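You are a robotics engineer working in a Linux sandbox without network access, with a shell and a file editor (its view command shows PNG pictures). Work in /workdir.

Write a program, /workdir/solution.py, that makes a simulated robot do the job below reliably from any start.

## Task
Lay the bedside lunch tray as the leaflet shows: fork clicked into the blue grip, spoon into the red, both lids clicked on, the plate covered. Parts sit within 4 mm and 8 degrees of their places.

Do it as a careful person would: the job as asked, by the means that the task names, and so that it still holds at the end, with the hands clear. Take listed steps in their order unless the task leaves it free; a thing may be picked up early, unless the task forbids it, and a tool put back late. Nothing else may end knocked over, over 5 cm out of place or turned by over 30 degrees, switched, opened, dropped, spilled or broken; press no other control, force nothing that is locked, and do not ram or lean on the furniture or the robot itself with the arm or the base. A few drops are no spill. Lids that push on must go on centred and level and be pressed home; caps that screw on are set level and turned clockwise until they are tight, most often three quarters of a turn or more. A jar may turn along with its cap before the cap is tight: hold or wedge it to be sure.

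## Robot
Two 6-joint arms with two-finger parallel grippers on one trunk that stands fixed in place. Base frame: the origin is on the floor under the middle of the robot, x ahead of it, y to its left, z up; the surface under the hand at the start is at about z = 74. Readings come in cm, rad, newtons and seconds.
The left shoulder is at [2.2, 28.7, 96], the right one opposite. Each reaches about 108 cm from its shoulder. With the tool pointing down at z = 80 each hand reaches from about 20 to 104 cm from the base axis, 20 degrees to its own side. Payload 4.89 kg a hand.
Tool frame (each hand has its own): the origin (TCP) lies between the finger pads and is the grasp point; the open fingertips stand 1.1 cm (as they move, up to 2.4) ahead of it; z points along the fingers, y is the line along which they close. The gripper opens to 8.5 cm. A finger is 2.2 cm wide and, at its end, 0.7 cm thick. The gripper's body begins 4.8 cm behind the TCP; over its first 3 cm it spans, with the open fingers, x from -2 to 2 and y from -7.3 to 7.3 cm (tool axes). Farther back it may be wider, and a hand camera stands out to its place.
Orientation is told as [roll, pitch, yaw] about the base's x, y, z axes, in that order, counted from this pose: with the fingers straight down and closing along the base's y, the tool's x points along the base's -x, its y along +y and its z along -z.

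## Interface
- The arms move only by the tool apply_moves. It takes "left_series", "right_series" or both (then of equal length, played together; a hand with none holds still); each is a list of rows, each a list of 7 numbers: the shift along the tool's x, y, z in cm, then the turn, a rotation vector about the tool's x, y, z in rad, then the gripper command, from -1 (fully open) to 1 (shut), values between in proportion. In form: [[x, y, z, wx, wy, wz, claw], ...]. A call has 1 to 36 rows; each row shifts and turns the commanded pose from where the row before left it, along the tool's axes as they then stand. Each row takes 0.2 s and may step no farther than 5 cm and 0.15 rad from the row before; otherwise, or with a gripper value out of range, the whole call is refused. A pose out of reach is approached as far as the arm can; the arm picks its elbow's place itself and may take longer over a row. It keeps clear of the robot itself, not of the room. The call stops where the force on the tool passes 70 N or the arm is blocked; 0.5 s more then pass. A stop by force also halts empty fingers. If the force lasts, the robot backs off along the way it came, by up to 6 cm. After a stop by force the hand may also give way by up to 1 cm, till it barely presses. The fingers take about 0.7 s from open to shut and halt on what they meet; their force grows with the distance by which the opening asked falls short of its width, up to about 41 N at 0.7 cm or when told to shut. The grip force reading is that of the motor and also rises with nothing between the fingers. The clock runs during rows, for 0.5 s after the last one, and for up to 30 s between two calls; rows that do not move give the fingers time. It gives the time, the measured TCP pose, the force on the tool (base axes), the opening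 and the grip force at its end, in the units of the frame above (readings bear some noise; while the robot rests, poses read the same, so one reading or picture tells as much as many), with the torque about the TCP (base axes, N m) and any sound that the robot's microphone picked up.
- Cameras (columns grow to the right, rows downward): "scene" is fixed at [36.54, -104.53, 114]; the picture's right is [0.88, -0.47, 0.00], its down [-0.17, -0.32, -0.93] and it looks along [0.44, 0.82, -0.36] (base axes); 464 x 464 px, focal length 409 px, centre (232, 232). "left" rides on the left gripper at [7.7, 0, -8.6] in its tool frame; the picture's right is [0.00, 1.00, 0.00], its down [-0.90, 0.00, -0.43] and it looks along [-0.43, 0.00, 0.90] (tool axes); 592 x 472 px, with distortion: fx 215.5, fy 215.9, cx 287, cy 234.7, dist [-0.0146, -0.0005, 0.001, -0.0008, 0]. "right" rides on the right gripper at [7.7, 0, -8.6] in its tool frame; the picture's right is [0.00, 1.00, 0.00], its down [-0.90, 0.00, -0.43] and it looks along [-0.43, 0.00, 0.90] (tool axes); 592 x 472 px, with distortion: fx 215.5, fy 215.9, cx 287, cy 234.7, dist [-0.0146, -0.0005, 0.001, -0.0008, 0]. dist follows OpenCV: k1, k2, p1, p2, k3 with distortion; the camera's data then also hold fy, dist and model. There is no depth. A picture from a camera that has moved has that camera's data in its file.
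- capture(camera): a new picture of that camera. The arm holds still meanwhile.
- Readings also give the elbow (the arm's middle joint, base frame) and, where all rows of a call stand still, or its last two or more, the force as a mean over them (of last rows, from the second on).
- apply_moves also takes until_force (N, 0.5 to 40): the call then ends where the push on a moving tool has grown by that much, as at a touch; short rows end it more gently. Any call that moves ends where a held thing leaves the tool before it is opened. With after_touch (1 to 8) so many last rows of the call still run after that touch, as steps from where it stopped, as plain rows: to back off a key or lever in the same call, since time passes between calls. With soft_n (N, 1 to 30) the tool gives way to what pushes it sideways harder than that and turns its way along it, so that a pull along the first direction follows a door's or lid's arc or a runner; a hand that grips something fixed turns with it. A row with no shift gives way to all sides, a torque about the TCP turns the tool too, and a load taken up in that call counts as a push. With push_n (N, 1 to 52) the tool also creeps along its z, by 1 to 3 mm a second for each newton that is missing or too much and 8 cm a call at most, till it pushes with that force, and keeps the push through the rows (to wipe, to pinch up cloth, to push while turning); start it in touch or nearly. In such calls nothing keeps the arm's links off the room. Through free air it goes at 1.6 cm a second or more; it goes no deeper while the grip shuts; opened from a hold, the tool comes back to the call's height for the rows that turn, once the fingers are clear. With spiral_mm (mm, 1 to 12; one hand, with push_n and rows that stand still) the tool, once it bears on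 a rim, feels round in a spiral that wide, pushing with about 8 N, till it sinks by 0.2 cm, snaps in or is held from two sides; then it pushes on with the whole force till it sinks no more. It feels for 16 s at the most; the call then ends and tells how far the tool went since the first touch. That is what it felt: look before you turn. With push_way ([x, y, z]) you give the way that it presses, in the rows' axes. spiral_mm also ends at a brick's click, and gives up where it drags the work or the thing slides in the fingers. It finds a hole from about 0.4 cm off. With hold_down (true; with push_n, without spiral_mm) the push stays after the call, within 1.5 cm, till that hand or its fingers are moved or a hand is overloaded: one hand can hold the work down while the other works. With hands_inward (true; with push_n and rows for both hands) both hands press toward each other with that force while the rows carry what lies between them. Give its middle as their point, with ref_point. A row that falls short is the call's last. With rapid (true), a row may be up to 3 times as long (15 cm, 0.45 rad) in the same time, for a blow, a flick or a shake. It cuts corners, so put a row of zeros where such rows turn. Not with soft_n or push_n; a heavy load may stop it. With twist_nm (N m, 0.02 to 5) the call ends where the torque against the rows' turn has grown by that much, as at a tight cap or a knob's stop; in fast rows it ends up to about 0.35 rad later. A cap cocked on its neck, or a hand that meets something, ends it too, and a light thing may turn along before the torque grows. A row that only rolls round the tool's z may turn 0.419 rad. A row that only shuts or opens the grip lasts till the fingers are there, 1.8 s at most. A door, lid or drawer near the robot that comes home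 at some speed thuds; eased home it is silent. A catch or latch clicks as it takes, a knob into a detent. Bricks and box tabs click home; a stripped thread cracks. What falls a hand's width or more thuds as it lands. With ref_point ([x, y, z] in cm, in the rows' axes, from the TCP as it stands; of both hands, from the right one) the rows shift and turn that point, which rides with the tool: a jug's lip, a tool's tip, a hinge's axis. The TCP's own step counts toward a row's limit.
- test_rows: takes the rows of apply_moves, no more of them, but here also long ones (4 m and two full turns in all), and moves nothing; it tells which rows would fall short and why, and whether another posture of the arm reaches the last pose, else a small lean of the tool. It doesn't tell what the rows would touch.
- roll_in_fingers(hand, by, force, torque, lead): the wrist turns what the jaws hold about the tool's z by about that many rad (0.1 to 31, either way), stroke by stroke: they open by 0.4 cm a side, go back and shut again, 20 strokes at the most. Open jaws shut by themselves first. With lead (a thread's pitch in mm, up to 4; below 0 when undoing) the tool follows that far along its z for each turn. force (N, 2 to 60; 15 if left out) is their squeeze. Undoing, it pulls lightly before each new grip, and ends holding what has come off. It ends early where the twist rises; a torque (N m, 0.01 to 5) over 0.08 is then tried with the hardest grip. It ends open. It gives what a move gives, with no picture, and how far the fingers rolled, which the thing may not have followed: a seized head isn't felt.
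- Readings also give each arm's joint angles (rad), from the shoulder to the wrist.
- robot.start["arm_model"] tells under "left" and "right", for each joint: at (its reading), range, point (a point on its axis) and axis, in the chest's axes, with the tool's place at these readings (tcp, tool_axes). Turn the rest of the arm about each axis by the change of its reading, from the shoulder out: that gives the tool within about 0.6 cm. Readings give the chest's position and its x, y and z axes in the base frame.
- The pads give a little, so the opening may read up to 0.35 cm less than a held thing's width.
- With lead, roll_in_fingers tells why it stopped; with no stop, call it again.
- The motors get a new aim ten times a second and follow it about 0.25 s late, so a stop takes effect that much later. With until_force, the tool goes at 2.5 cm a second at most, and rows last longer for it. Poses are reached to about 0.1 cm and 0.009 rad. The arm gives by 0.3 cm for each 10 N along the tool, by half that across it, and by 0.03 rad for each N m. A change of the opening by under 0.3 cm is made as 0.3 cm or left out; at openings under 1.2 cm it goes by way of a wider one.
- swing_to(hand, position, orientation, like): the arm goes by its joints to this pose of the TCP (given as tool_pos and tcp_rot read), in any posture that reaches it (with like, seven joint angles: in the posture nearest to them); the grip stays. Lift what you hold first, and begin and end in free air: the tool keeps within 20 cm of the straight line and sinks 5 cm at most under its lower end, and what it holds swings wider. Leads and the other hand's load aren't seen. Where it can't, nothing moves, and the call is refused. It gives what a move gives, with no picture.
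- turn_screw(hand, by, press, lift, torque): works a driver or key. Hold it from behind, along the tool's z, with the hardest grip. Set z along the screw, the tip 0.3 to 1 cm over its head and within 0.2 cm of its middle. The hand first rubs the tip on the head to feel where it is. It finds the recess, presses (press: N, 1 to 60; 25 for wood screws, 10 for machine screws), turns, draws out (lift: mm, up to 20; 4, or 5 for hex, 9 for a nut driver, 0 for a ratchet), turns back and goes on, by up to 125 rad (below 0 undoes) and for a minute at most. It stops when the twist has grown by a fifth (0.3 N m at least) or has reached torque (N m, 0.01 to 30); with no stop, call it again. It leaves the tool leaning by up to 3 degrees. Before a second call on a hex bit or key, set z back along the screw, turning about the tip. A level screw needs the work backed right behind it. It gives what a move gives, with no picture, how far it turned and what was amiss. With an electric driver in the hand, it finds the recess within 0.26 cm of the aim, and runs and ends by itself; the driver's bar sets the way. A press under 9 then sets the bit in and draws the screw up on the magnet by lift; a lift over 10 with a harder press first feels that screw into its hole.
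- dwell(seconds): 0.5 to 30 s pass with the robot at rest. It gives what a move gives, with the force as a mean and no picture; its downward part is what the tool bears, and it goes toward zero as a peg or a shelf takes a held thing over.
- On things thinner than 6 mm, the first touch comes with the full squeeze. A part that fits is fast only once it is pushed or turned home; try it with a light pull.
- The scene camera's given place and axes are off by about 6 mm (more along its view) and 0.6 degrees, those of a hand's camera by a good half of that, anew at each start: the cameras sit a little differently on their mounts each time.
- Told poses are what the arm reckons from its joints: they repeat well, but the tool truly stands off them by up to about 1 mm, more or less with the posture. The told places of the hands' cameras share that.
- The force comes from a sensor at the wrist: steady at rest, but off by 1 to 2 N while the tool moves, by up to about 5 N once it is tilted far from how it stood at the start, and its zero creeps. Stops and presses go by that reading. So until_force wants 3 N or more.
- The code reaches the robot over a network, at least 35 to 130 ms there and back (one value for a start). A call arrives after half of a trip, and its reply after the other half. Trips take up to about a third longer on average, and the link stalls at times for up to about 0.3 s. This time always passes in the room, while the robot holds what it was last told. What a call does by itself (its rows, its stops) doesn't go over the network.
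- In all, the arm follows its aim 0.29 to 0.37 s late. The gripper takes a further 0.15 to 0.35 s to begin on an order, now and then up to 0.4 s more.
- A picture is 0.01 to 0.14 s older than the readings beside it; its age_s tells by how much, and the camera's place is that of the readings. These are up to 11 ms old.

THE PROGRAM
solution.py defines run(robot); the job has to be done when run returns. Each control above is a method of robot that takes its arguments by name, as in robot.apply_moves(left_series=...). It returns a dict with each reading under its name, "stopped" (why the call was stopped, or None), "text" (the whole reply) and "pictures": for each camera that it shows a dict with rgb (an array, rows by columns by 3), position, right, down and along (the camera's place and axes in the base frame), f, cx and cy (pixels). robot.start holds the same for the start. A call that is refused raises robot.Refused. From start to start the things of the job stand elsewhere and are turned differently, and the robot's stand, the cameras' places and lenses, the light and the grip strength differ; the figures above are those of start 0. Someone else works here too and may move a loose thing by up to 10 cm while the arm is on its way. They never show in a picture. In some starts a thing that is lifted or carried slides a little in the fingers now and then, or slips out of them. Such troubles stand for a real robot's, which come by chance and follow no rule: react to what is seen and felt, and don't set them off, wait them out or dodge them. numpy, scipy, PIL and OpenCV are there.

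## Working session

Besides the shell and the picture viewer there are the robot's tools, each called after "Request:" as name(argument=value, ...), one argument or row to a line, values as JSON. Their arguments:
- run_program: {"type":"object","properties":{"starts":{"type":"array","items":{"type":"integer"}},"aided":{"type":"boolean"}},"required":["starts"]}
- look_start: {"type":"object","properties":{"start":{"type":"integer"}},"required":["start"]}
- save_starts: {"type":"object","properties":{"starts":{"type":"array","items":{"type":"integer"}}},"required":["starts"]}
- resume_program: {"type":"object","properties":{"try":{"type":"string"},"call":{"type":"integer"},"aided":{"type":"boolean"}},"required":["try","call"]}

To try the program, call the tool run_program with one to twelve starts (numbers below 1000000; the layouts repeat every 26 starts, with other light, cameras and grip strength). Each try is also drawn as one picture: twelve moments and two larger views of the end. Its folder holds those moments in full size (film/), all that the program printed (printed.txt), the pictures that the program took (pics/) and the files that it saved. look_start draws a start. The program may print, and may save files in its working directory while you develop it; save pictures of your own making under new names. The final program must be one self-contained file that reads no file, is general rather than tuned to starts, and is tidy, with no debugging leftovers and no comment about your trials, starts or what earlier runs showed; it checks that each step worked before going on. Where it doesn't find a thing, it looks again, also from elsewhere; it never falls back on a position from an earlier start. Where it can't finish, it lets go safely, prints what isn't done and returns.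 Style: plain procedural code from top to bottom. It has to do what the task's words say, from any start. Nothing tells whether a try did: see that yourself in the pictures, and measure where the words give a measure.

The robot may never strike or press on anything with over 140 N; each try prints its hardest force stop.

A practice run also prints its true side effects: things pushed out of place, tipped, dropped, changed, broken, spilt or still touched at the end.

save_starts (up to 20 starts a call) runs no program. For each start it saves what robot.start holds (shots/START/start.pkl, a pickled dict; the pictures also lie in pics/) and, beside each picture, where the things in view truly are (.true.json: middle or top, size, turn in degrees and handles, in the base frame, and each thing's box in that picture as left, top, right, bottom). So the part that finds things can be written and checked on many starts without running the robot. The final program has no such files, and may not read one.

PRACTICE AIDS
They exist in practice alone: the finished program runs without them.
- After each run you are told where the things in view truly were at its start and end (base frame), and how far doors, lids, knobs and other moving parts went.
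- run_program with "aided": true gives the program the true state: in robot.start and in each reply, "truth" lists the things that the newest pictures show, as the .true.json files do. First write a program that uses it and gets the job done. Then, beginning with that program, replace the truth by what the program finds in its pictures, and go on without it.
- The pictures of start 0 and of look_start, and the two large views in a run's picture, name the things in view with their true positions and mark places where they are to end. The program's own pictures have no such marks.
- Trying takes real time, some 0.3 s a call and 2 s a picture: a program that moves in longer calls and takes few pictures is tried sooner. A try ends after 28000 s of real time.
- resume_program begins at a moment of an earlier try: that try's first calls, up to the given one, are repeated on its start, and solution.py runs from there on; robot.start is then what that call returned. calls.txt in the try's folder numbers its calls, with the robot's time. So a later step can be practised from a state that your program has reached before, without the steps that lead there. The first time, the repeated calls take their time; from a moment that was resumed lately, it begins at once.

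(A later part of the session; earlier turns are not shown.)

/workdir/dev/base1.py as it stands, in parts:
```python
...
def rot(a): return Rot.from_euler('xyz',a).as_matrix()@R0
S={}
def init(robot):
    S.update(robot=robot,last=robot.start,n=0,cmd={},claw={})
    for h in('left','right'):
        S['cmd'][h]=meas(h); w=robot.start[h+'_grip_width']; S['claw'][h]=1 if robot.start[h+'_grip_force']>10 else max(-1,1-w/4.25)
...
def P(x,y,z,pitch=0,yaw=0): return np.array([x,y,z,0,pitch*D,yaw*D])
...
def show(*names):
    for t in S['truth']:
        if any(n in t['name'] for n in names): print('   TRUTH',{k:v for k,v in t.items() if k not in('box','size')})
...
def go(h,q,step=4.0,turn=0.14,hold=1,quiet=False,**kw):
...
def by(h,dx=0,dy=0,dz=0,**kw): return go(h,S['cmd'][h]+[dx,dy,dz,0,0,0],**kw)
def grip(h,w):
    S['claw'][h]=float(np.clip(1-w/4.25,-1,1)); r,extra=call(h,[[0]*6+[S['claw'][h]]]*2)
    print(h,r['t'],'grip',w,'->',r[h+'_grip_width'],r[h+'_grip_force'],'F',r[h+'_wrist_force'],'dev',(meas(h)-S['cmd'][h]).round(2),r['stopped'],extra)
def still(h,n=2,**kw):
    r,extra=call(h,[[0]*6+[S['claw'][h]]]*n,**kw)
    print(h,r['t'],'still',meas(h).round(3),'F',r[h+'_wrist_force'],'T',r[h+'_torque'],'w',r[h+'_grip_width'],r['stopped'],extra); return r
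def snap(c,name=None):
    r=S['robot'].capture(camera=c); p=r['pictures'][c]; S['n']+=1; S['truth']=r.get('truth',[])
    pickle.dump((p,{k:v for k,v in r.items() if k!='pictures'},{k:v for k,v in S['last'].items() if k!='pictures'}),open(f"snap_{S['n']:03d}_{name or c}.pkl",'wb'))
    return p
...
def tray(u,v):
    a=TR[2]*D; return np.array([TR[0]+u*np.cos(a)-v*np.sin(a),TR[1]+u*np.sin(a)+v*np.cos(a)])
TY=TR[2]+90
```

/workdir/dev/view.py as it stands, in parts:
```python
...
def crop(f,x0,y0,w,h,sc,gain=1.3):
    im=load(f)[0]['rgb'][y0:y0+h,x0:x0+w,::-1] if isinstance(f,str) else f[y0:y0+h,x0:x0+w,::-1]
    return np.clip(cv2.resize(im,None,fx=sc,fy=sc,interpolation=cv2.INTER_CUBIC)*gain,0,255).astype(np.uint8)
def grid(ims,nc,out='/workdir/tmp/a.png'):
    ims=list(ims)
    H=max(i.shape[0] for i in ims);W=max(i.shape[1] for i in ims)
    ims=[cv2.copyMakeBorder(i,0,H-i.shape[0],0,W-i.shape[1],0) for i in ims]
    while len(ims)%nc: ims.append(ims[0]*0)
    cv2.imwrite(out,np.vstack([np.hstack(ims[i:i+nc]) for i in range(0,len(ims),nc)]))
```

```bash
cd /workdir; cat > dev/pr.sh <<'E'
#!/bin/bash
cat $1/printed.txt | sed -e 's/stopped in row \([0-9]*\).*row.s line[^[]*/STOP \1 /' -e "s/'name': //; s/'centre': //; s/'foot_top_z'/z/" | cut -c1-220
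E
chmod +x dev/pr.sh; dev/pr.sh runs/014_start12
cat dev/base1.py > solution.py; cat >> solution.py <<'E'
def run(robot):
    init(robot)
    h='right'
    go('left',P(55,35,105))
    go(h,P(83.3,-5.1,95,0,10))
    for w in (5.2,5.1,5.0,4.9,4.8,4.7,4.6,4.5,4.4):
        grip(h,6.2); go(h,P(83.3,-5.1,77.9,0,10),step=1,quiet=True); grip(h,w); still(h,3)
        by(h,dz=1,step=0.3); snap(h,'pot'); show('pot'); by(h,dz=-1,step=0.3,quiet=True)
    grip(h,6.2); by(h,dz=10)
E
```

```text
right 314.0 grip 3.6 -> 3.64 0.0 F [-0.6, 0.9, 0.4] dev [0.02 0.   0.   0.01 0.01 0.  ] None []
right 317.1 go [ 68.85 -19.5   92.  ] err [-0.1   0.03 -0.08] [ 0.009 -0.002  0.003] F [-0.6, 0.3, 0.0] T [-0.07, -0.07, -0.03] w 3.64 0.0 None []
right 320.2 go [ 68.85 -19.5   85.  ] err [-0.04  0.06  4.13] [ 0.007 -0.002  0.003] F [-0.5, -0.1, 2.3] T [0.03, -0.07, -0.02] w 3.64 0.3 STOP 12 
right 321.5 go [ 68.85 -19.5   88.98] err [-0.05 -0.05  0.08] [-0.003  0.001  0.003] F [0.5, 1.1, 3.2] T [-0.11, 0.04, -0.03] w 3.67 0.2 None []
right 322.8 go [ 68.85 -19.5   88.83] err [-0.02 -0.04  0.19] [-0.005  0.001  0.003] F [0.2, 0.7, 5.7] T [-0.05, -0.02, -0.04] w 3.67 0.5 None []
right 324.1 go [ 68.85 -19.5   88.68] err [0.03 0.   0.26] [-0.007  0.001  0.002] F [0.3, 0.7, 6.2] T [-0.08, -0.09, -0.03] w 3.67 0.7 None []
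right 325.4 go [ 68.85 -19.5   88.53] err [-0.01 -0.02  0.39] [-0.009  0.001  0.002] F [0.7, 0.6, 7.6] T [-0.07, -0.1, -0.03] w 3.67 1.3 None []
right 326.7 go [ 68.85 -19.5   88.38] err [ 0.06 -0.02  0.46] [-0.012  0.002  0.003] F [1.2, 0.2, 9.0] T [-0.04, -0.18, 0.0] w 3.76 1.6 None []
right 328.0 go [ 68.85 -19.5   88.23] err [ 0.11 -0.02  0.55] [-0.014  0.002  0.003] F [2.8, 0.2, 9.6] T [-0.05, -0.19, 0.0] w 3.83 2.7 None []
right 329.9 go [ 68.85 -19.5   88.08] err [ 0.02 -0.06  0.17] [-0.004  0.005  0.003] F [0.6, 0.6, 5.4] T [-0.09, -0.08, -0.01] w 3.96 0.6 None []
right 331.2 go [ 68.85 -19.5   87.93] err [0.02 0.   0.19] [-0.004  0.005  0.003] F [0.8, 0.2, 5.1] T [-0.03, -0.03, -0.02] w 3.96 0.8 None []
right 332.5 go [ 68.85 -19.5   87.78] err [ 0.03 -0.05  0.18] [-0.004  0.005  0.003] F [1.2, 0.9, 4.8] T [-0.14, 0.05, -0.02] w 4.0 1.3 None []
right 333.8 go [ 68.85 -19.5   87.63] err [-0.01 -0.06  0.17] [-0.004  0.005  0.003] F [1.0, 0.3, 4.2] T [-0.07, 0.03, -0.01] w 4.03 1.4 None []
right 335.1 go [ 68.85 -19.5   87.48] err [0.03 0.   0.16] [-0.004  0.005  0.003] F [1.2, 0.9, 4.4] T [-0.15, 0.05, 0.0] w 4.03 1.2 None []
right 336.4 go [ 68.85 -19.5   87.33] err [-0.01 -0.03  0.17] [-0.002  0.004  0.003] F [0.5, 0.9, 3.8] T [-0.1, 0.05, -0.02] w 3.64 0.2 None []
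right 338.3 go [ 68.85 -19.5   87.18] err [-0.02 -0.03  0.17] [0.    0.002 0.001] F [0.0, 1.1, 4.6] T [-0.09, -0.02, 0.0] w 3.67 0.3 None []
right 339.6 go [ 68.85 -19.5   92.18] err [-0.06 -0.02 -0.03] [-0.001  0.003  0.003] F [-0.3, 0.5, 0.5] T [-0.09, -0.02, 0.0] w 3.6 0.0 None []
   TRUTH {'two-handled holder', [68.6, -19.4, 77.2], 'yaw': 89.0, 'tilt': 0, z: [74.7, 79.7]}
   TRUTH {'feeding beaker', [68.5, -19.4, 79.7], 'yaw': -114.0, 'tilt': 0, z: [75.1, 84.3]}
   TRUTH {'spout lid', [68.5, -19.4, 85.2], 'yaw': 88.0, 'tilt': 0, z: [83.5, 86.9]}
right 342.7 go [ 55. -40. 100.] err [-0.12  0.03 -0.02] [ 0.    -0.007  0.   ] F [0.8, 0.5, -0.2] T [-0.09, 0.13, -0.03] w 3.6 0.0 None []
left 343.8 grip 5 -> 5.0 0.1 F [-0.4, 0.7, -0.4] dev [0. 0. 0. 0. 0. 0.] None []
left 346.1 go [78.8 35.1 95. ] err [-0.06 -0.05  0.05] [ 0.002  0.005 -0.004] F [-0.3, 0.5, 0.1] T [-0.08, -0.06, 0.02] w 5.0 0.1 None []
left 353.0 go [78.8 35.1 79.8] err [-0.09  0.02  0.1 ] [ 0.     0.003 -0.004] F [0.1, 0.2, 0.4] T [-0.03, 0.01, 0.03] w 5.0 0.2 None []
left 354.7 grip 0 -> 2.95 28.0 F [0.0, 0.3, 0.8] dev [-0.1   0.02  0.08  0.    0.   -0.  ] None []
left 357.2 go [78.8 35.1 87.8] err [-0.02 -0.03  0.07] [ 0.     0.003 -0.004] F [-0.4, 0.5, -1.8] T [-0.06, -0.06, 0.0] w 2.95 27.8 None []
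   TRUTH {'plate cover', [78.8, 35.1, 84.7], 'yaw': -96.0, 'tilt': 0, z: [82.0, 87.5]}
left 361.9 go [57.8  3.9 87.8] err [-0.18  0.06  0.09] [ 0.002  0.003 -0.004] F [0.1, 0.7, -1.9] T [-0.09, 0.02, 0.02] w 2.95 27.4 None []
   TRUTH {'lipped plate', [57.8, 3.9, 76.3], 'yaw': -91.0, 'tilt': 0, z: [74.7, 77.9]}
   TRUTH {'plate cover', [57.7, 4.0, 84.8], 'yaw': -96.0, 'tilt': 0, z: [82.0, 87.5]}
left 367.9 go [57.8  3.9 80. ] err [-0.13  0.05  2.99] [ 0.002  0.003 -0.004] F [0.2, 0.3, 0.7] T [-0.04, 0.03, 0.02] w 2.95 27.8 STOP 27 
   TRUTH {'lipped plate', [57.8, 3.9, 76.3], 'yaw': -91.0, 'tilt': 0, z: [74.7, 77.9]}
   TRUTH {'plate cover', [57.8, 4.0, 79.9], 'yaw': -96.0, 'tilt': 0, z: [77.1, 82.6]}
left 369.6 grip 5 -> 5.04 0.1 F [0.1, 0.2, 0.6] dev [0. 0. 0. 0. 0. 0.] None []
left 370.9 go [57.67  3.95 90.99] err [-0.01 -0.01  0.03] [0. 0. 0.] F [-0.2, 0.5, -0.5] T [-0.06, -0.03, 0.0] w 5.04 0.1 None []
   TRUTH {'lipped plate', [57.8, 3.9, 76.3], 'yaw': -91.0, 'tilt': 0, z: [74.7, 77.9]}
   TRUTH {'plate cover', [57.8, 4.0, 79.9], 'yaw': -96.0, 'tilt': 0, z: [77.1, 82.6]}
```

Request:
run_program(
  starts=[12],
  aided=true,
)

```text
start 12: the program ran to its end; ended at 92 s after 67 calls; force stops 0; side effects: none; picture: runs/015_start12/film.png
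truly, at the start (base frame, cm): bedside tray middle [61.3, -6.6, 75.5], turned -92.0 degrees; lipped plate middle [56.0, 28.0, 75.6], turned -84.0 degrees; pea soup bowl middle [89.1, -30.8, 76.3], turned 91.0 degrees; two-handled holder middle [74.8, -34.9, 76.5], turned 92.0 degrees; peach dessert pot middle [83.3, -5.1, 76.2], turned 49.0 degrees; tablet cup middle [88.2, -42.3, 75.5], turned -13.0 degrees; plate cover middle [78.9, 25.4, 76.8], turned -96.0 degrees; feeding beaker middle [54.8, -33.5, 78.6], turned -116.0 degrees; diet card middle [83.8, 8.8, 77.3], turned -113.0 degrees; weighted grip middle [61.4, 41.3, 79.0], turned -47.0 degrees; weighted grip middle [59.9, 50.7, 79.0], turned -132.0 degrees; short fork middle [60.5, -49.0, 75.8], turned 0.0 degrees; short spoon middle [65.5, -48.7, 75.5], turned 0.0 degrees; soup bowl lid middle [75.3, -50.6, 75.5], turned -20.0 degrees; spout lid middle [64.3, -36.0, 75.7], turned 53.0 degrees; cutlery rest middle [63.0, -48.3, 74.7], turned -90.0 degrees
truly, at the end (base frame, cm): bedside tray middle [61.3, -6.6, 75.5], turned -92.0 degrees; lipped plate middle [56.0, 28.0, 75.6], turned -84.0 degrees; pea soup bowl middle [89.1, -30.8, 76.3], turned 91.0 degrees; two-handled holder middle [74.8, -34.9, 76.5], turned 92.0 degrees; peach dessert pot middle [83.3, -5.1, 76.2], turned 50.0 degrees; tablet cup middle [88.2, -42.3, 75.5], turned -13.0 degrees; plate cover middle [78.9, 25.4, 76.8], turned -96.0 degrees; feeding beaker middle [54.8, -33.5, 78.6], turned -116.0 degrees; diet card middle [83.8, 8.8, 77.3], turned -113.0 degrees; weighted grip middle [61.4, 41.3, 79.0], turned -47.0 degrees; weighted grip middle [59.9, 50.7, 79.0], turned -132.0 degrees; short fork middle [60.5, -49.0, 75.8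], turned 0.0 degrees; short spoon middle [65.5, -48.7, 75.5], turned 0.0 degrees; soup bowl lid middle [75.3, -50.6, 75.5], turned -20.0 degrees; spout lid middle [64.3, -36.0, 75.7], turned 53.0 degrees; leaflet middle [101.9, -3.8, 87.3], turned -89.0 degrees
ev [-0.04  0.    0.13  0.   -0.   -0.  ] None []
right 57.3 still [ 8.326e+01 -5.100e+00  7.803e+01  4.000e-03 -2.000e-03  1.710e-01] F [0.4, 0.3, 1.4] T [-0.08, 0.08, -0.02] w 5.0 None []
right 59.0 go [83.3 -5.1 78.9] err [-0.03  0.    0.05] [ 0.004 -0.002 -0.004] F [0.6, 0.7, -0.9] T [-0.09, 0.11, -0.02] w 5.0 6.6 None []
   TRUTH {'name': 'peach dessert pot', 'centre': [83.3, -5.1, 77.1], 'yaw': 50.0, 'tilt': 0, 'foot_top_z': [74.9, 79.3]}
right 62.2 grip 6.2 -> 6.25 0.0 F [-0.4, 0.5, 0.4] dev [-0.05  0.01  0.04  0.   -0.   -0.  ] None []
right 64.8 grip 4.6 -> 4.97 10.1 F [-0.4, 0.2, 0.8] dev [-0.05  0.01  0.08  0.   -0.   -0.  ] None []
right 66.0 still [ 8.325e+01 -5.090e+00  7.798e+01  4.000e-03 -2.000e-03  1.710e-01] F [-1.0, 0.5, 1.2] T [-0.04, -0.12, 0.0] w 4.97 None []
right 67.7 go [83.3 -5.1 78.9] err [-0.01 -0.04  0.09] [ 0.004 -0.002 -0.004] F [-0.5, 0.5, -1.5] T [-0.12, -0.05, -0.01] w 4.97 9.7 None []
   TRUTH {'name': 'peach dessert pot', 'centre': [83.3, -5.1, 77.2], 'yaw': 50.0, 'tilt': 0, 'foot_top_z': [75.0, 79.4]}
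right 71.0 grip 6.2 -> 6.16 0.0 F [0.1, 0.6, 0.6] dev [ 0.   -0.03  0.05  0.   -0.   -0.  ] None []
right 74.4 grip 4.5 -> 4.97 13.2 F [0.0, 1.3, 3.2] dev [-0.01 -0.03  0.09  0.   -0.   -0.  ] None []
right 75.7 still [ 8.329e+01 -5.130e+00  7.799e+01  4.000e-03 -2.000e-03  1.710e-01] F [-0.3, 1.0, 3.3] T [-0.17, 0.01, -0.03] w 4.97 None []
right 77.4 go [83.3 -5.1 78.9] err [-0.05 -0.02  0.04] [ 0.004 -0.002 -0.004] F [-0.3, 0.8, -0.5] T [-0.12, -0.02, -0.03] w 4.91 13.2 None []
   TRUTH {'name': 'peach dessert pot', 'centre': [83.3, -5.1, 77.1], 'yaw': 50.0, 'tilt': 0, 'foot_top_z': [74.9, 79.3]}
right 80.6 grip 6.2 -> 6.25 0.1 F [-0.4, 0.4, 0.5] dev [ 0.   -0.05 -0.01  0.   -0.   -0.  ] None []
right 83.8 grip 4.4 -> 4.91 15.3 F [-0.1, 0.1, 1.1] dev [ 0.   -0.05  0.04  0.   -0.   -0.  ] None []
right 85.1 still [ 8.330e+01 -5.150e+00  7.794e+01  4.000e-03 -2.000e-03  1.710e-01] F [-0.3, 0.2, 1.1] T [-0.08, -0.05, -0.03] w 4.91 None []
right 86.8 go [83.3 -5.1 78.9] err [ 0.02 -0.07  0.02] [ 0.004 -0.002 -0.004] F [0.0, 0.6, -0.9] T [-0.1, 0.0, -0.02] w 4.91 15.0 None []
   TRUTH {'name': 'peach dessert pot', 'centre': [83.3, -5.1, 77.2], 'yaw': 50.0, 'tilt': 0, 'foot_top_z': [75.0, 79.4]}
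right 90.0 grip 6.2 -> 6.19 0.0 F [0.0, 0.9, 1.0] dev [-0.02 -0.05  0.05  0.   -0.   -0.  ] None []
right 91.5 go [83.3 -5.1 87.9] err [ 0.02 -0.04  0.06] [ 0.004 -0.002 -0.004] F [0.0, 0.0, 0.2] T [0.0, 0.0, -0.03] w 6.19 0.1 None []
```

```bash
cd /workdir; dev/pr.sh runs/015_start12 | grep -v "grip 6.2"
```

```text
left 2.1 go [ 55.  35. 105.] err [-0.01 -0.05 -0.05] [-0.002  0.     0.   ] F [-0.2, -0.3, -0.3] T [0.07, -0.03, 0.0] w 8.51 0.1 None []
right 5.2 go [83.3 -5.1 95. ] err [-0.01  0.   -0.02] [ 0.004  0.    -0.004] F [0.1, 0.2, 0.5] T [-0.05, 0.02, -0.02] w 8.51 0.1 None []
right 12.7 grip 5.2 -> 5.2 0.0 F [-0.1, -0.1, 1.6] dev [ 0.01  0.01  0.03  0.   -0.   -0.  ] None []
right 13.9 still [ 8.331e+01 -5.090e+00  7.793e+01  4.000e-03 -2.000e-03  1.710e-01] F [0.2, 0.0, 1.3] T [-0.01, 0.04, 0.0] w 5.2 None []
right 15.6 go [83.3 -5.1 78.9] err [ 0.   -0.01  0.05] [ 0.004 -0.002 -0.004] F [-0.4, 0.2, -0.1] T [-0.04, -0.06, 0.0] w 5.24 0.0 None []
   TRUTH {'peach dessert pot', [83.3, -5.1, 76.2], 'yaw': 49.0, 'tilt': 0, z: [74.0, 78.4]}
right 21.2 grip 5.1 -> 5.11 0.5 F [-0.3, 0.3, 0.3] dev [-0.01  0.01  0.11  0.   -0.   -0.  ] None []
right 22.5 still [ 8.329e+01 -5.090e+00  7.801e+01  4.000e-03 -2.000e-03  1.710e-01] F [-0.1, 0.4, 0.6] T [-0.06, 0.0, 0.01] w 5.11 None []
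right 24.2 go [83.3 -5.1 78.9] err [-0.02  0.    0.05] [ 0.004 -0.002 -0.004] F [-0.2, 0.2, -0.2] T [-0.06, -0.03, -0.02] w 5.17 0.0 None []
   TRUTH {'peach dessert pot', [83.3, -5.1, 76.2], 'yaw': 49.0, 'tilt': 1, z: [74.0, 78.5]}
right 29.8 grip 5.0 -> 5.08 1.7 F [0.0, 0.4, 0.7] dev [-0.04  0.02  0.07  0.    0.   -0.  ] None []
right 31.1 still [ 8.326e+01 -5.080e+00  7.797e+01  4.000e-03  0.000e+00  1.710e-01] F [0.5, 0.6, 0.4] T [-0.07, 0.1, -0.03] w 5.08 None []
right 32.8 go [83.3 -5.1 78.9] err [-0.03  0.01  0.06] [ 0.004 -0.002 -0.004] F [0.7, 0.6, -0.5] T [-0.08, 0.11, 0.0] w 5.08 1.2 None []
   TRUTH {'peach dessert pot', [83.3, -5.1, 77.2], 'yaw': 50.0, 'tilt': 0, z: [75.0, 79.4]}
right 38.6 grip 4.9 -> 5.04 3.6 F [0.5, 0.4, 1.2] dev [ 0.05 -0.01  0.09  0.   -0.   -0.  ] None []
right 39.9 still [ 8.335e+01 -5.110e+00  7.799e+01  4.000e-03 -2.000e-03  1.710e-01] F [0.4, 0.5, 1.1] T [-0.09, 0.06, -0.02] w 5.04 None []
right 41.6 go [83.3 -5.1 78.9] err [ 0.01 -0.01  0.05] [ 0.004 -0.002 -0.004] F [0.8, 0.3, -0.6] T [-0.07, 0.14, -0.03] w 5.04 3.3 None []
   TRUTH {'peach dessert pot', [83.3, -5.1, 77.2], 'yaw': 50.0, 'tilt': 0, z: [75.0, 79.4]}
right 47.2 grip 4.8 -> 5.04 4.9 F [-0.1, 0.7, 1.8] dev [ 0.    0.    0.07  0.   -0.   -0.  ] None []
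right 48.5 still [ 8.330e+01 -5.100e+00  7.797e+01  4.000e-03 -2.000e-03  1.710e-01] F [0.0, 0.9, 1.8] T [-0.13, -0.02, -0.03] w 5.04 None []
right 50.2 go [83.3 -5.1 78.9] err [ 0.02 -0.01  0.09] [ 0.004 -0.002 -0.004] F [0.1, 1.0, -0.8] T [-0.14, 0.03, -0.03] w 5.04 4.3 None []
   TRUTH {'peach dessert pot', [83.3, -5.1, 77.2], 'yaw': 50.0, 'tilt': 0, z: [75.0, 79.4]}
right 56.0 grip 4.7 -> 5.0 7.0 F [0.2, 0.3, 1.6] dev [-0.04  0.    0.13  0.   -0.   -0.  ] None []
right 57.3 still [ 8.326e+01 -5.100e+00  7.803e+01  4.000e-03 -2.000e-03  1.710e-01] F [0.4, 0.3, 1.4] T [-0.08, 0.08, -0.02] w 5.0 None []
right 59.0 go [83.3 -5.1 78.9] err [-0.03  0.    0.05] [ 0.004 -0.002 -0.004] F [0.6, 0.7, -0.9] T [-0.09, 0.11, -0.02] w 5.0 6.6 None []
   TRUTH {'peach dessert pot', [83.3, -5.1, 77.1], 'yaw': 50.0, 'tilt': 0, z: [74.9, 79.3]}
right 64.8 grip 4.6 -> 4.97 10.1 F [-0.4, 0.2, 0.8] dev [-0.05  0.01  0.08  0.   -0.   -0.  ] None []
right 66.0 still [ 8.325e+01 -5.090e+00  7.798e+01  4.000e-03 -2.000e-03  1.710e-01] F [-1.0, 0.5, 1.2] T [-0.04, -0.12, 0.0] w 4.97 None []
right 67.7 go [83.3 -5.1 78.9] err [-0.01 -0.04  0.09] [ 0.004 -0.002 -0.004] F [-0.5, 0.5, -1.5] T [-0.12, -0.05, -0.01] w 4.97 9.7 None []
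   TRUTH {'peach dessert pot', [83.3, -5.1, 77.2], 'yaw': 50.0, 'tilt': 0, z: [75.0, 79.4]}
right 74.4 grip 4.5 -> 4.97 13.2 F [0.0, 1.3, 3.2] dev [-0.01 -0.03  0.09  0.   -0.   -0.  ] None []
right 75.7 still [ 8.329e+01 -5.130e+00  7.799e+01  4.000e-03 -2.000e-03  1.710e-01] F [-0.3, 1.0, 3.3] T [-0.17, 0.01, -0.03] w 4.97 None []
right 77.4 go [83.3 -5.1 78.9] err [-0.05 -0.02  0.04] [ 0.004 -0.002 -0.004] F [-0.3, 0.8, -0.5] T [-0.12, -0.02, -0.03] w 4.91 13.2 None []
   TRUTH {'peach dessert pot', [83.3, -5.1, 77.1], 'yaw': 50.0, 'tilt': 0, z: [74.9, 79.3]}
right 83.8 grip 4.4 -> 4.91 15.3 F [-0.1, 0.1, 1.1] dev [ 0.   -0.05  0.04  0.   -0.   -0.  ] None []
right 85.1 still [ 8.330e+01 -5.150e+00  7.794e+01  4.000e-03 -2.000e-03  1.710e-01] F [-0.3, 0.2, 1.1] T [-0.08, -0.05, -0.03] w 4.91 None []
right 86.8 go [83.3 -5.1 78.9] err [ 0.02 -0.07  0.02] [ 0.004 -0.002 -0.004] F [0.0, 0.6, -0.9] T [-0.1, 0.0, -0.02] w 4.91 15.0 None []
   TRUTH {'peach dessert pot', [83.3, -5.1, 77.2], 'yaw': 50.0, 'tilt': 0, z: [75.0, 79.4]}
right 91.5 go [83.3 -5.1 87.9] err [ 0.02 -0.04  0.06] [ 0.004 -0.002 -0.004] F [0.0, 0.0, 0.2] T [0.0, 0.0, -0.03] w 6.19 0.1 None []
```

```bash
cd /workdir; python3 dev/view.py 0.75 runs/014_start12/snap*.pkl runs/013_start12/snap_0{13,14,15,17,18,28,29,33,34,39,40,44,45,49}*.pkl
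```

```text
(no output)
```

View /workdir/tmp/a.png

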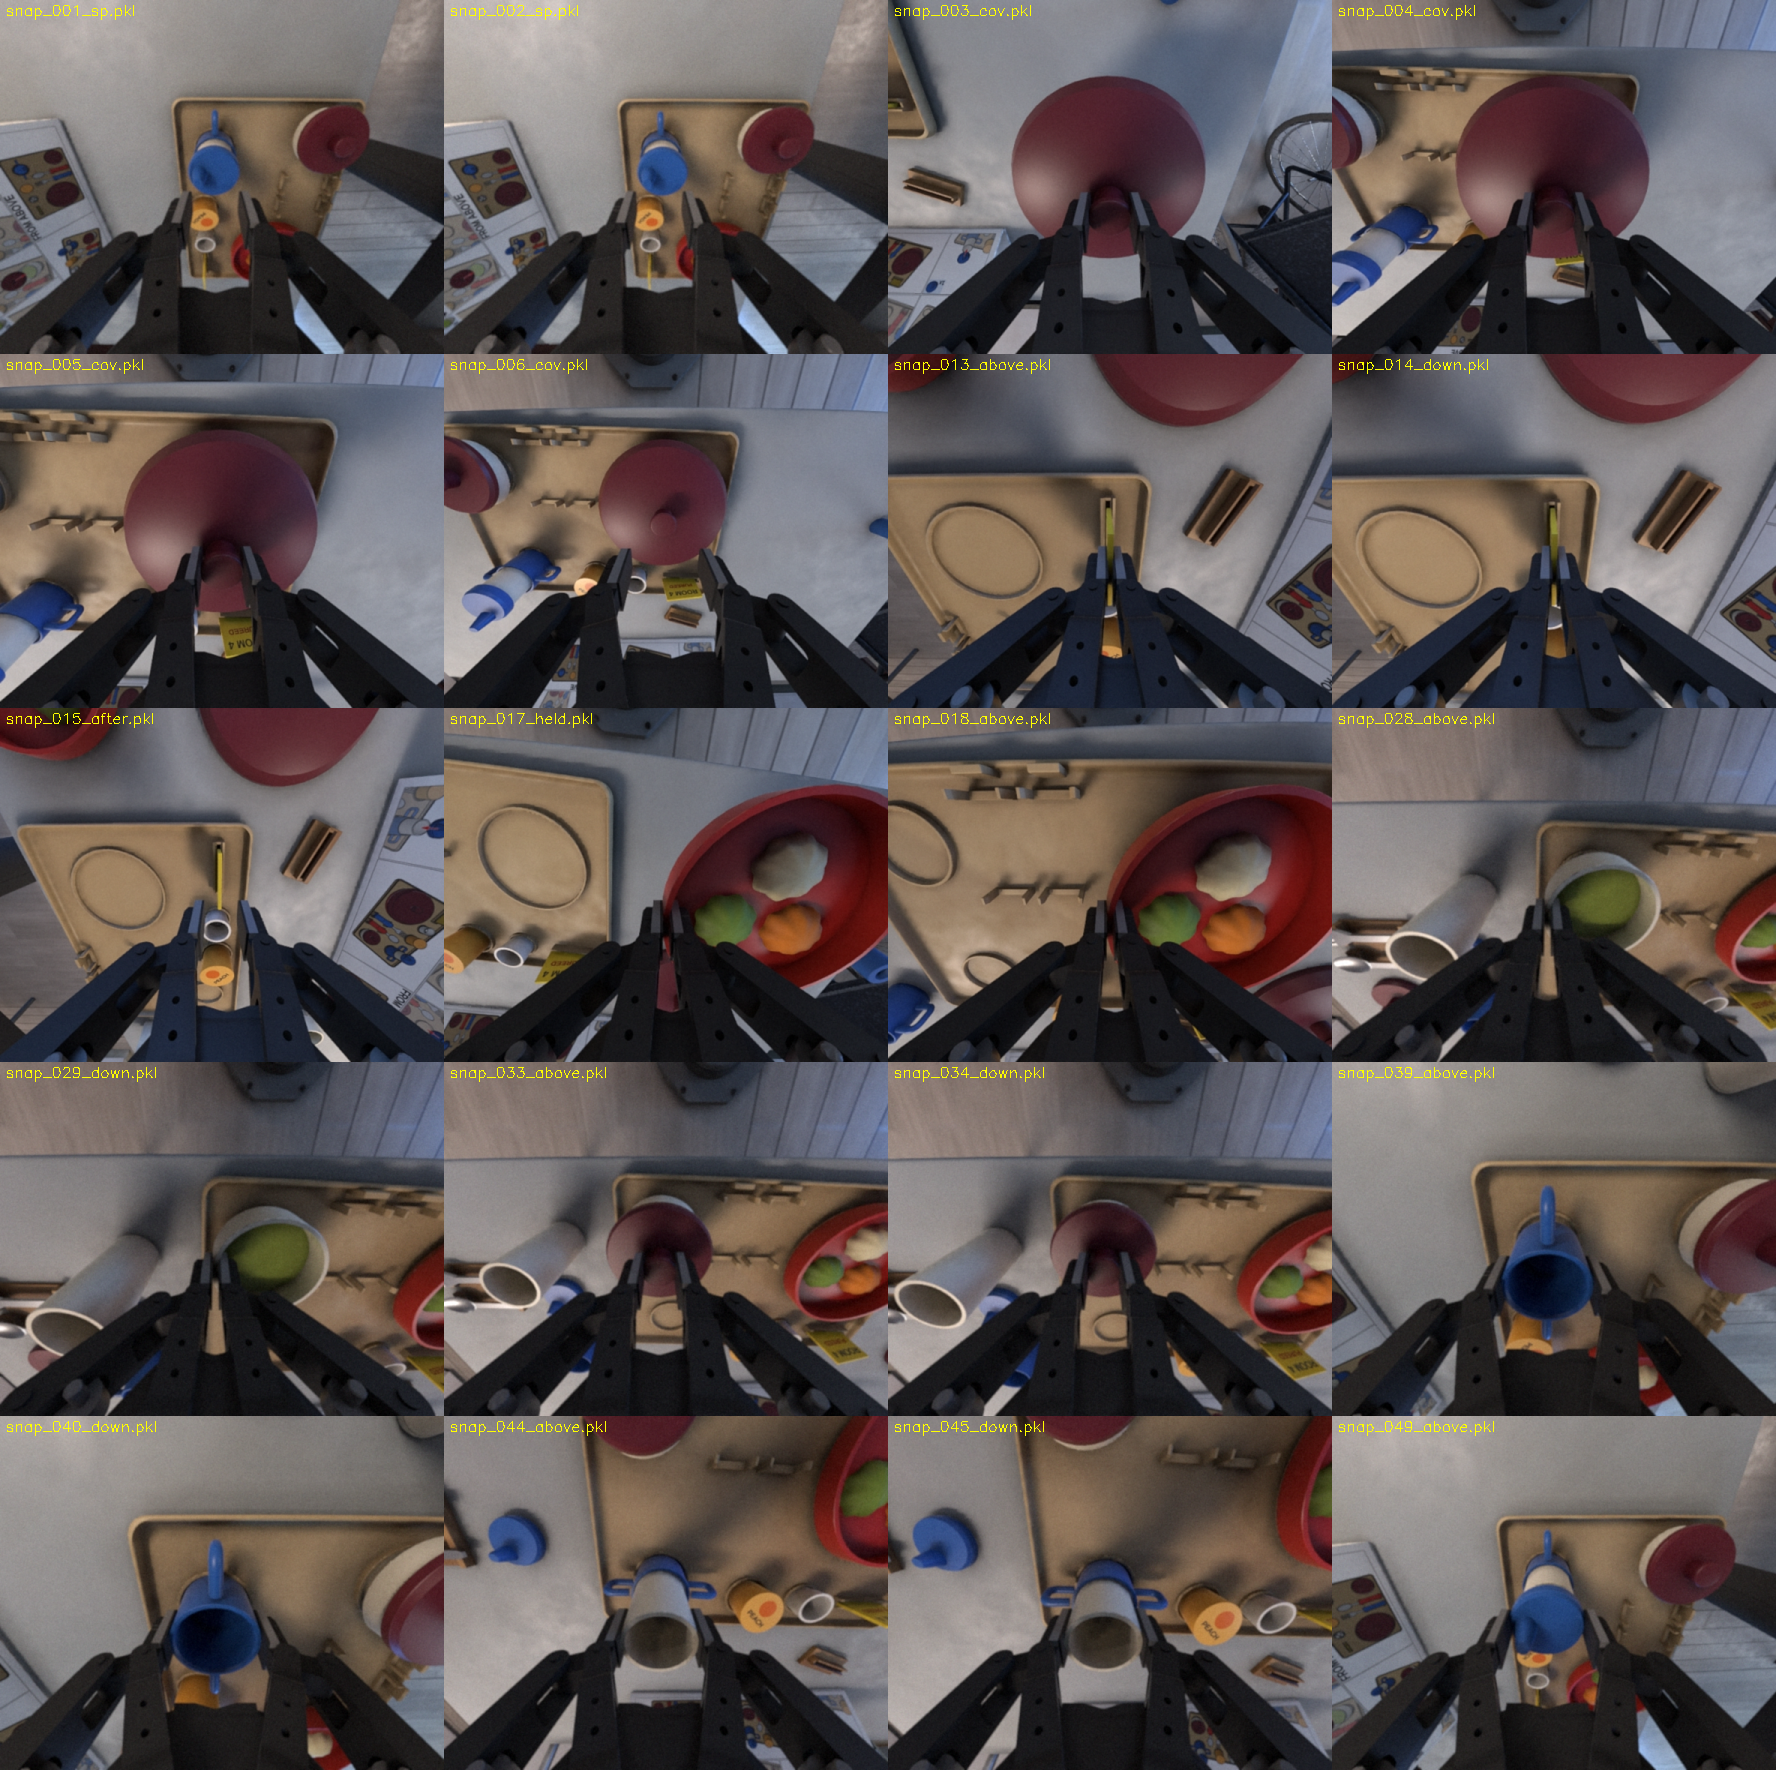

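```bash
cd /workdir; ls runs/005_start12/*.pkl tmp/; python3 dev/view.py 0.6 runs/005_start12/snap*.pkl
```

```text
runs/005_start12/snap_001_right.pkl
runs/005_start12/snap_002_right.pkl
runs/005_start12/snap_003_right.pkl
runs/005_start12/snap_004_right.pkl
runs/005_start12/snap_005_right.pkl
runs/005_start12/snap_006_right.pkl
runs/005_start12/snap_007_left.pkl
runs/005_start12/snap_008_left.pkl
runs/005_start12/snap_009_left.pkl
runs/005_start12/snap_010_left.pkl
runs/005_start12/snap_011_left.pkl
runs/005_start12/snap_012_left.pkl

tmp/:
a.png
cal12.pkl
fing.pkl
fingE.pkl
lay0.png
lay1.png
lay2.png
sc0.png
sc1.png
sc2.png
```

View /workdir/tmp/a.png

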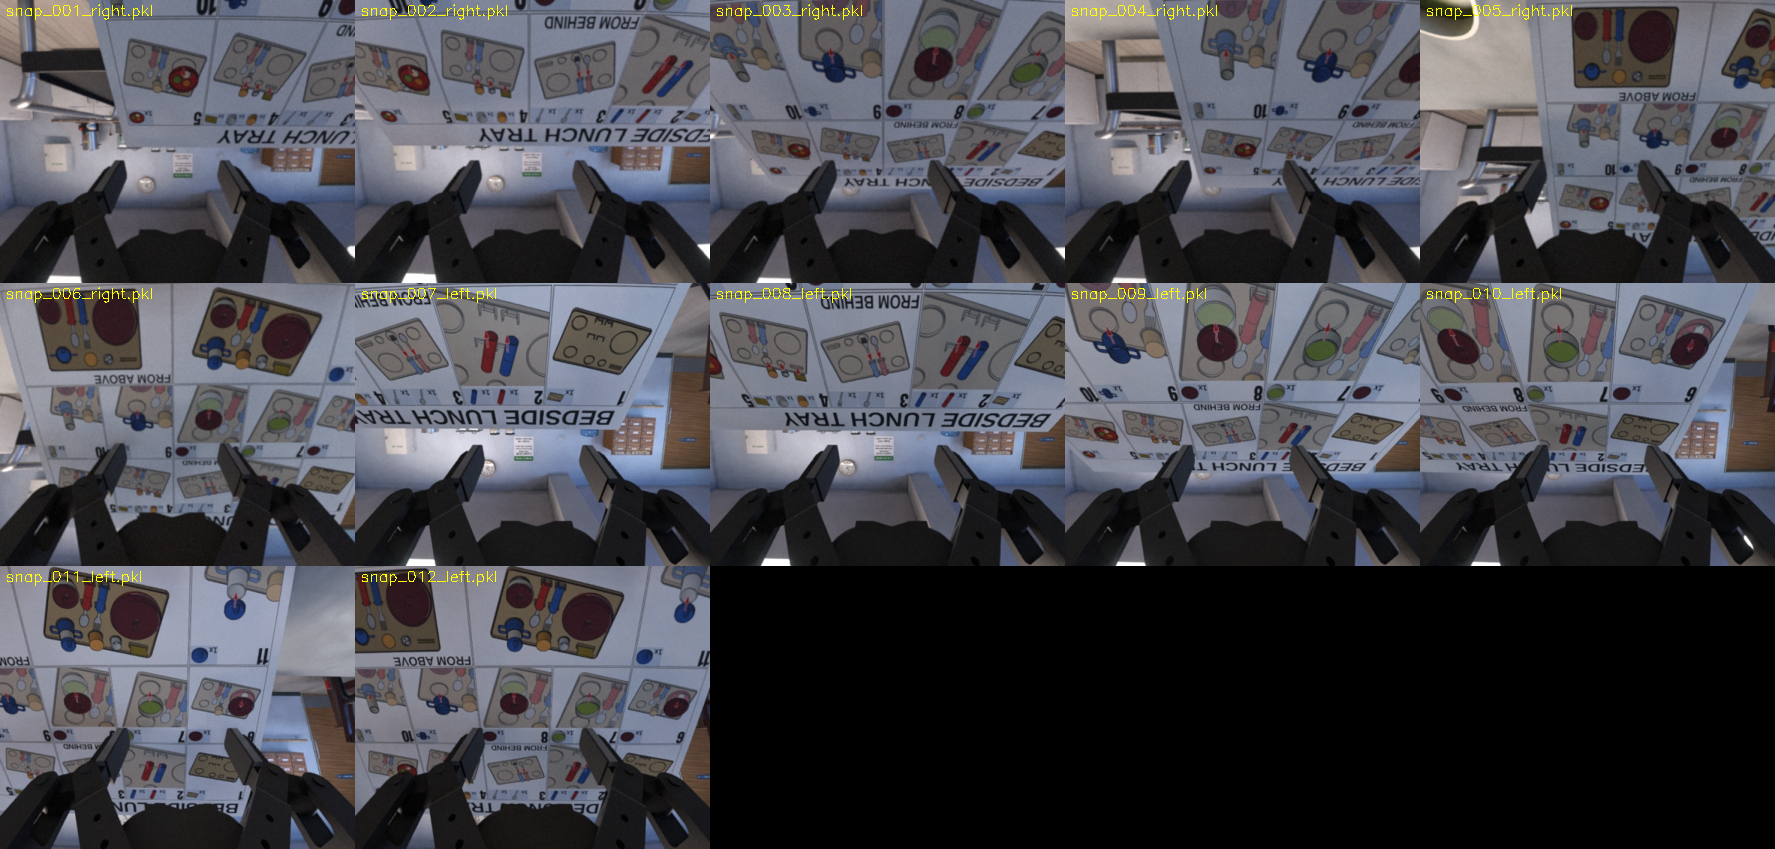

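```bash
cd /workdir; python3 - <<'E'
import sys; sys.path.insert(0,'dev')
from view import *
a=crop('runs/005_start12/snap_005_right.pkl',230,0,220,170,4,1.8)[::-1,::-1]
b=crop('runs/005_start12/snap_012_left.pkl',210,10,230,170,4,1.8)[::-1,::-1]
c=crop('runs/005_start12/snap_002_right.pkl',10,50,230,140,4,1.8)[::-1,::-1]
d=crop('runs/005_start12/snap_008_left.pkl',150,30,230,170,4,1.8)[::-1,::-1]
grid([np.ascontiguousarray(x) for x in(a,b,c,d)],2)
E
```

```text
(no output)
```

View /workdir/tmp/a.png

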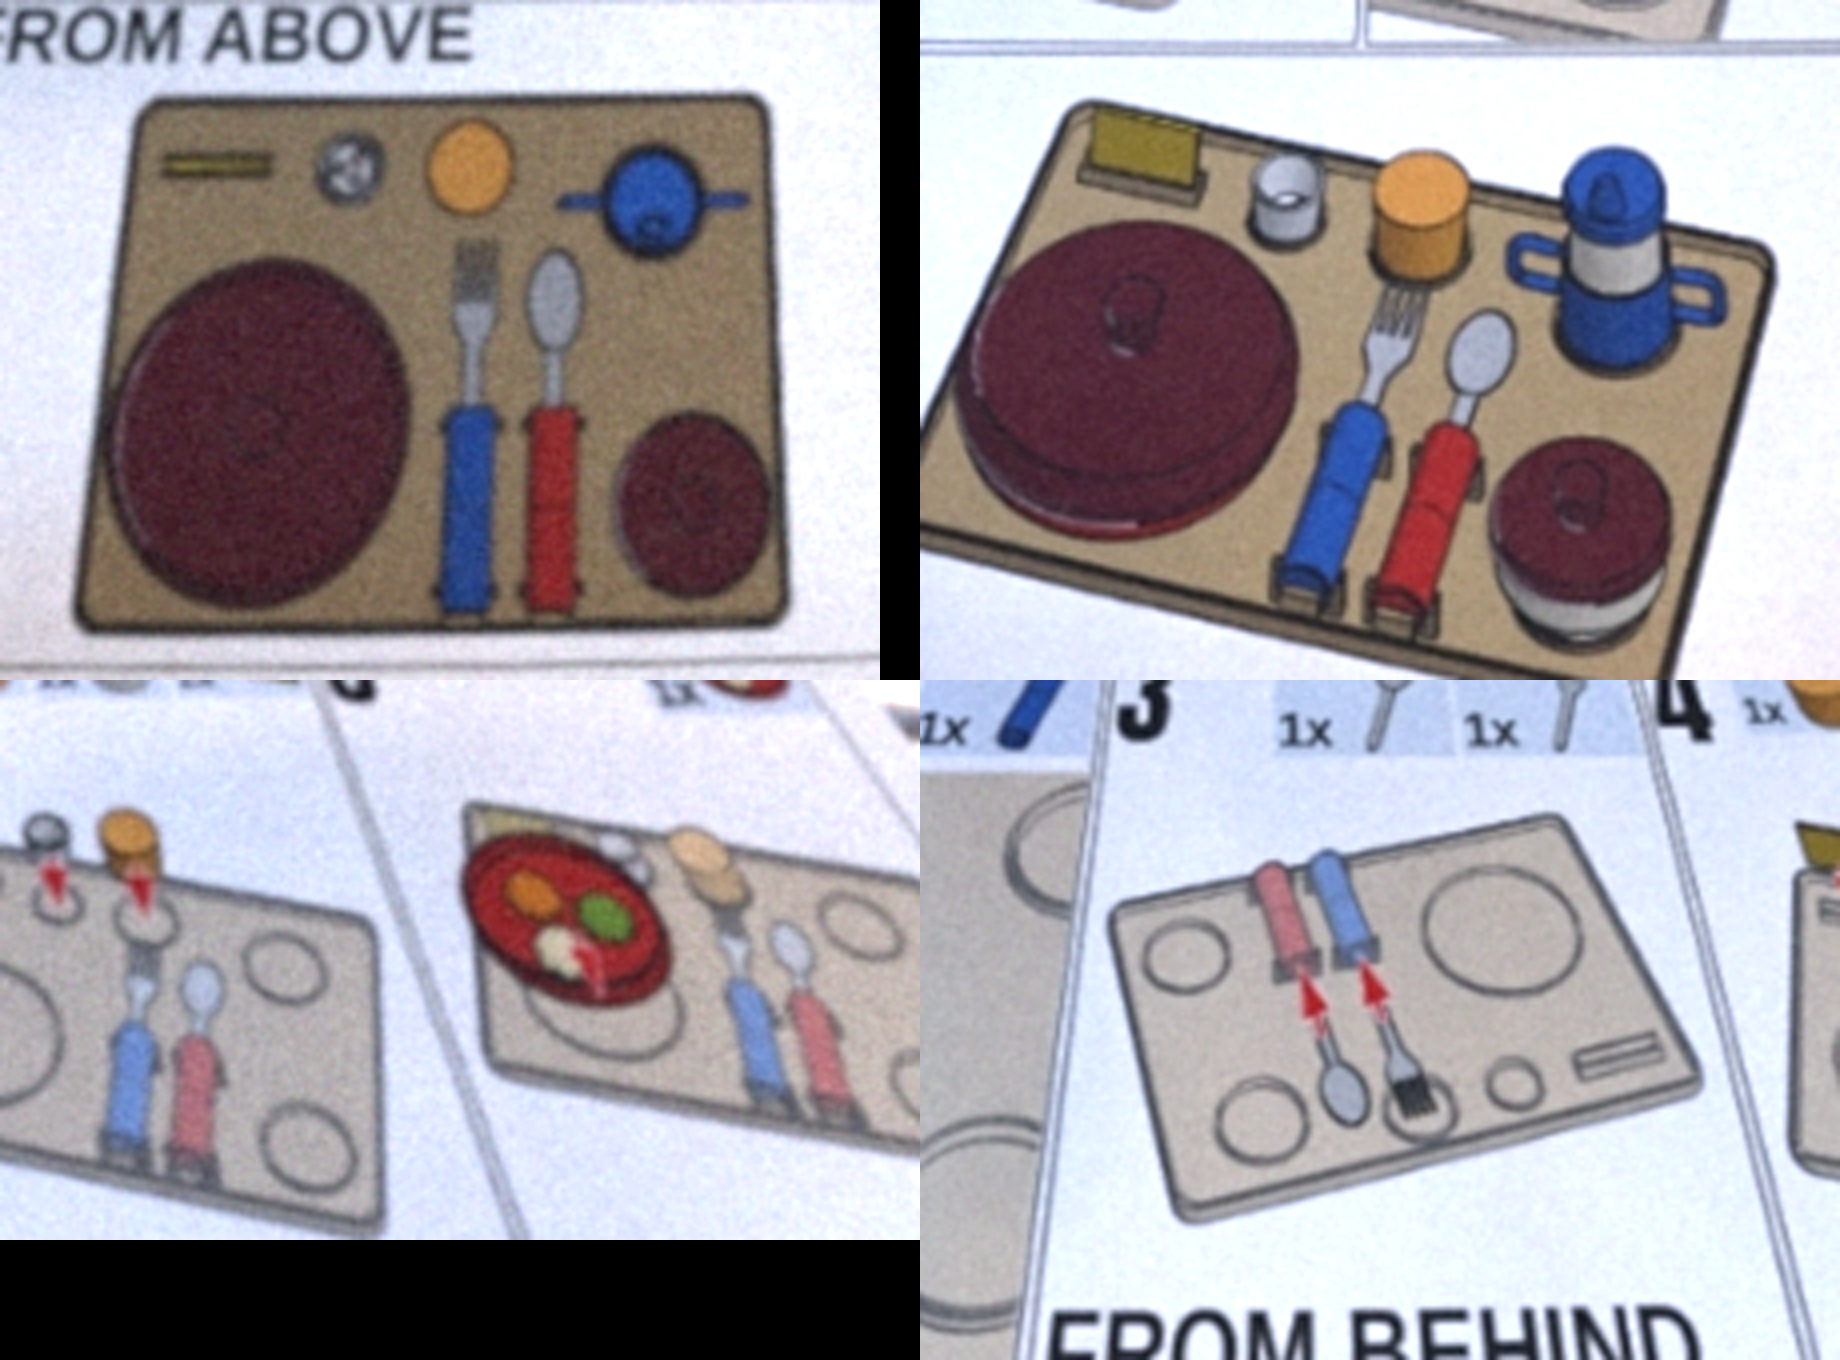

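```bash
cd /workdir; cat dev/base1.py > solution.py; cat >> solution.py <<'E'
def run(robot):
    init(robot)
    h='right'
    S['cmd'][h]=P(*tray(1.6,-1.4),78.4,0,TY)
    l='left'
    grip(l,0)
    a,p=-60,-30
    def F(u,v,z): 
        t=np.r_[tray(u,v),z]-rot([0,p*D,a*D])@[1.1,0,2.4]; return P(*t,p,a)
    go(l,F(-25,-10,90));go(l,F(-25,-6,79)); go(l,F(-8,-5,79),step=3); snap(l,'l');go(l,F(-8,-5,74),step=0.5,until_force=4)
    R=rot(S['cmd'][l][3:])
    still(l,8,push_n=30,push_way=[float(v) for v in R.T@[0,0,-1]],hold_down=True)
    snap(l,'l');snap('scene')
    for i in range(1,12):
        r=go(h,P(*tray(1.6,-1.4-0.15*i),78.4,0,TY),step=0.25,hold=2);S['cmd'][h]=P(*tray(1.6,-1.4-0.15*i),78.4,0,TY)
        print('  left',r['left_wrist_force'],r['left_tool_pos'])
        snap('left','l') if i%4==0 else None
        if i%4==0:show('fork','tray')
        if np.linalg.norm(r[h+'_wrist_force'])>40 or 'reach' in r['text']: break
    snap(h,'in'); show('fork','grip','tray')
    go(h,P(*tray(1.6,-2.3),78.4,0,TY),step=0.25,hold=2)
    grip(h,3); by(h,dz=10,step=2); snap(h,'after'); show('fork','grip','tray')
    by(l,dz=4,step=1); by(l,dy=20)
E
```

```text
(no output)
```

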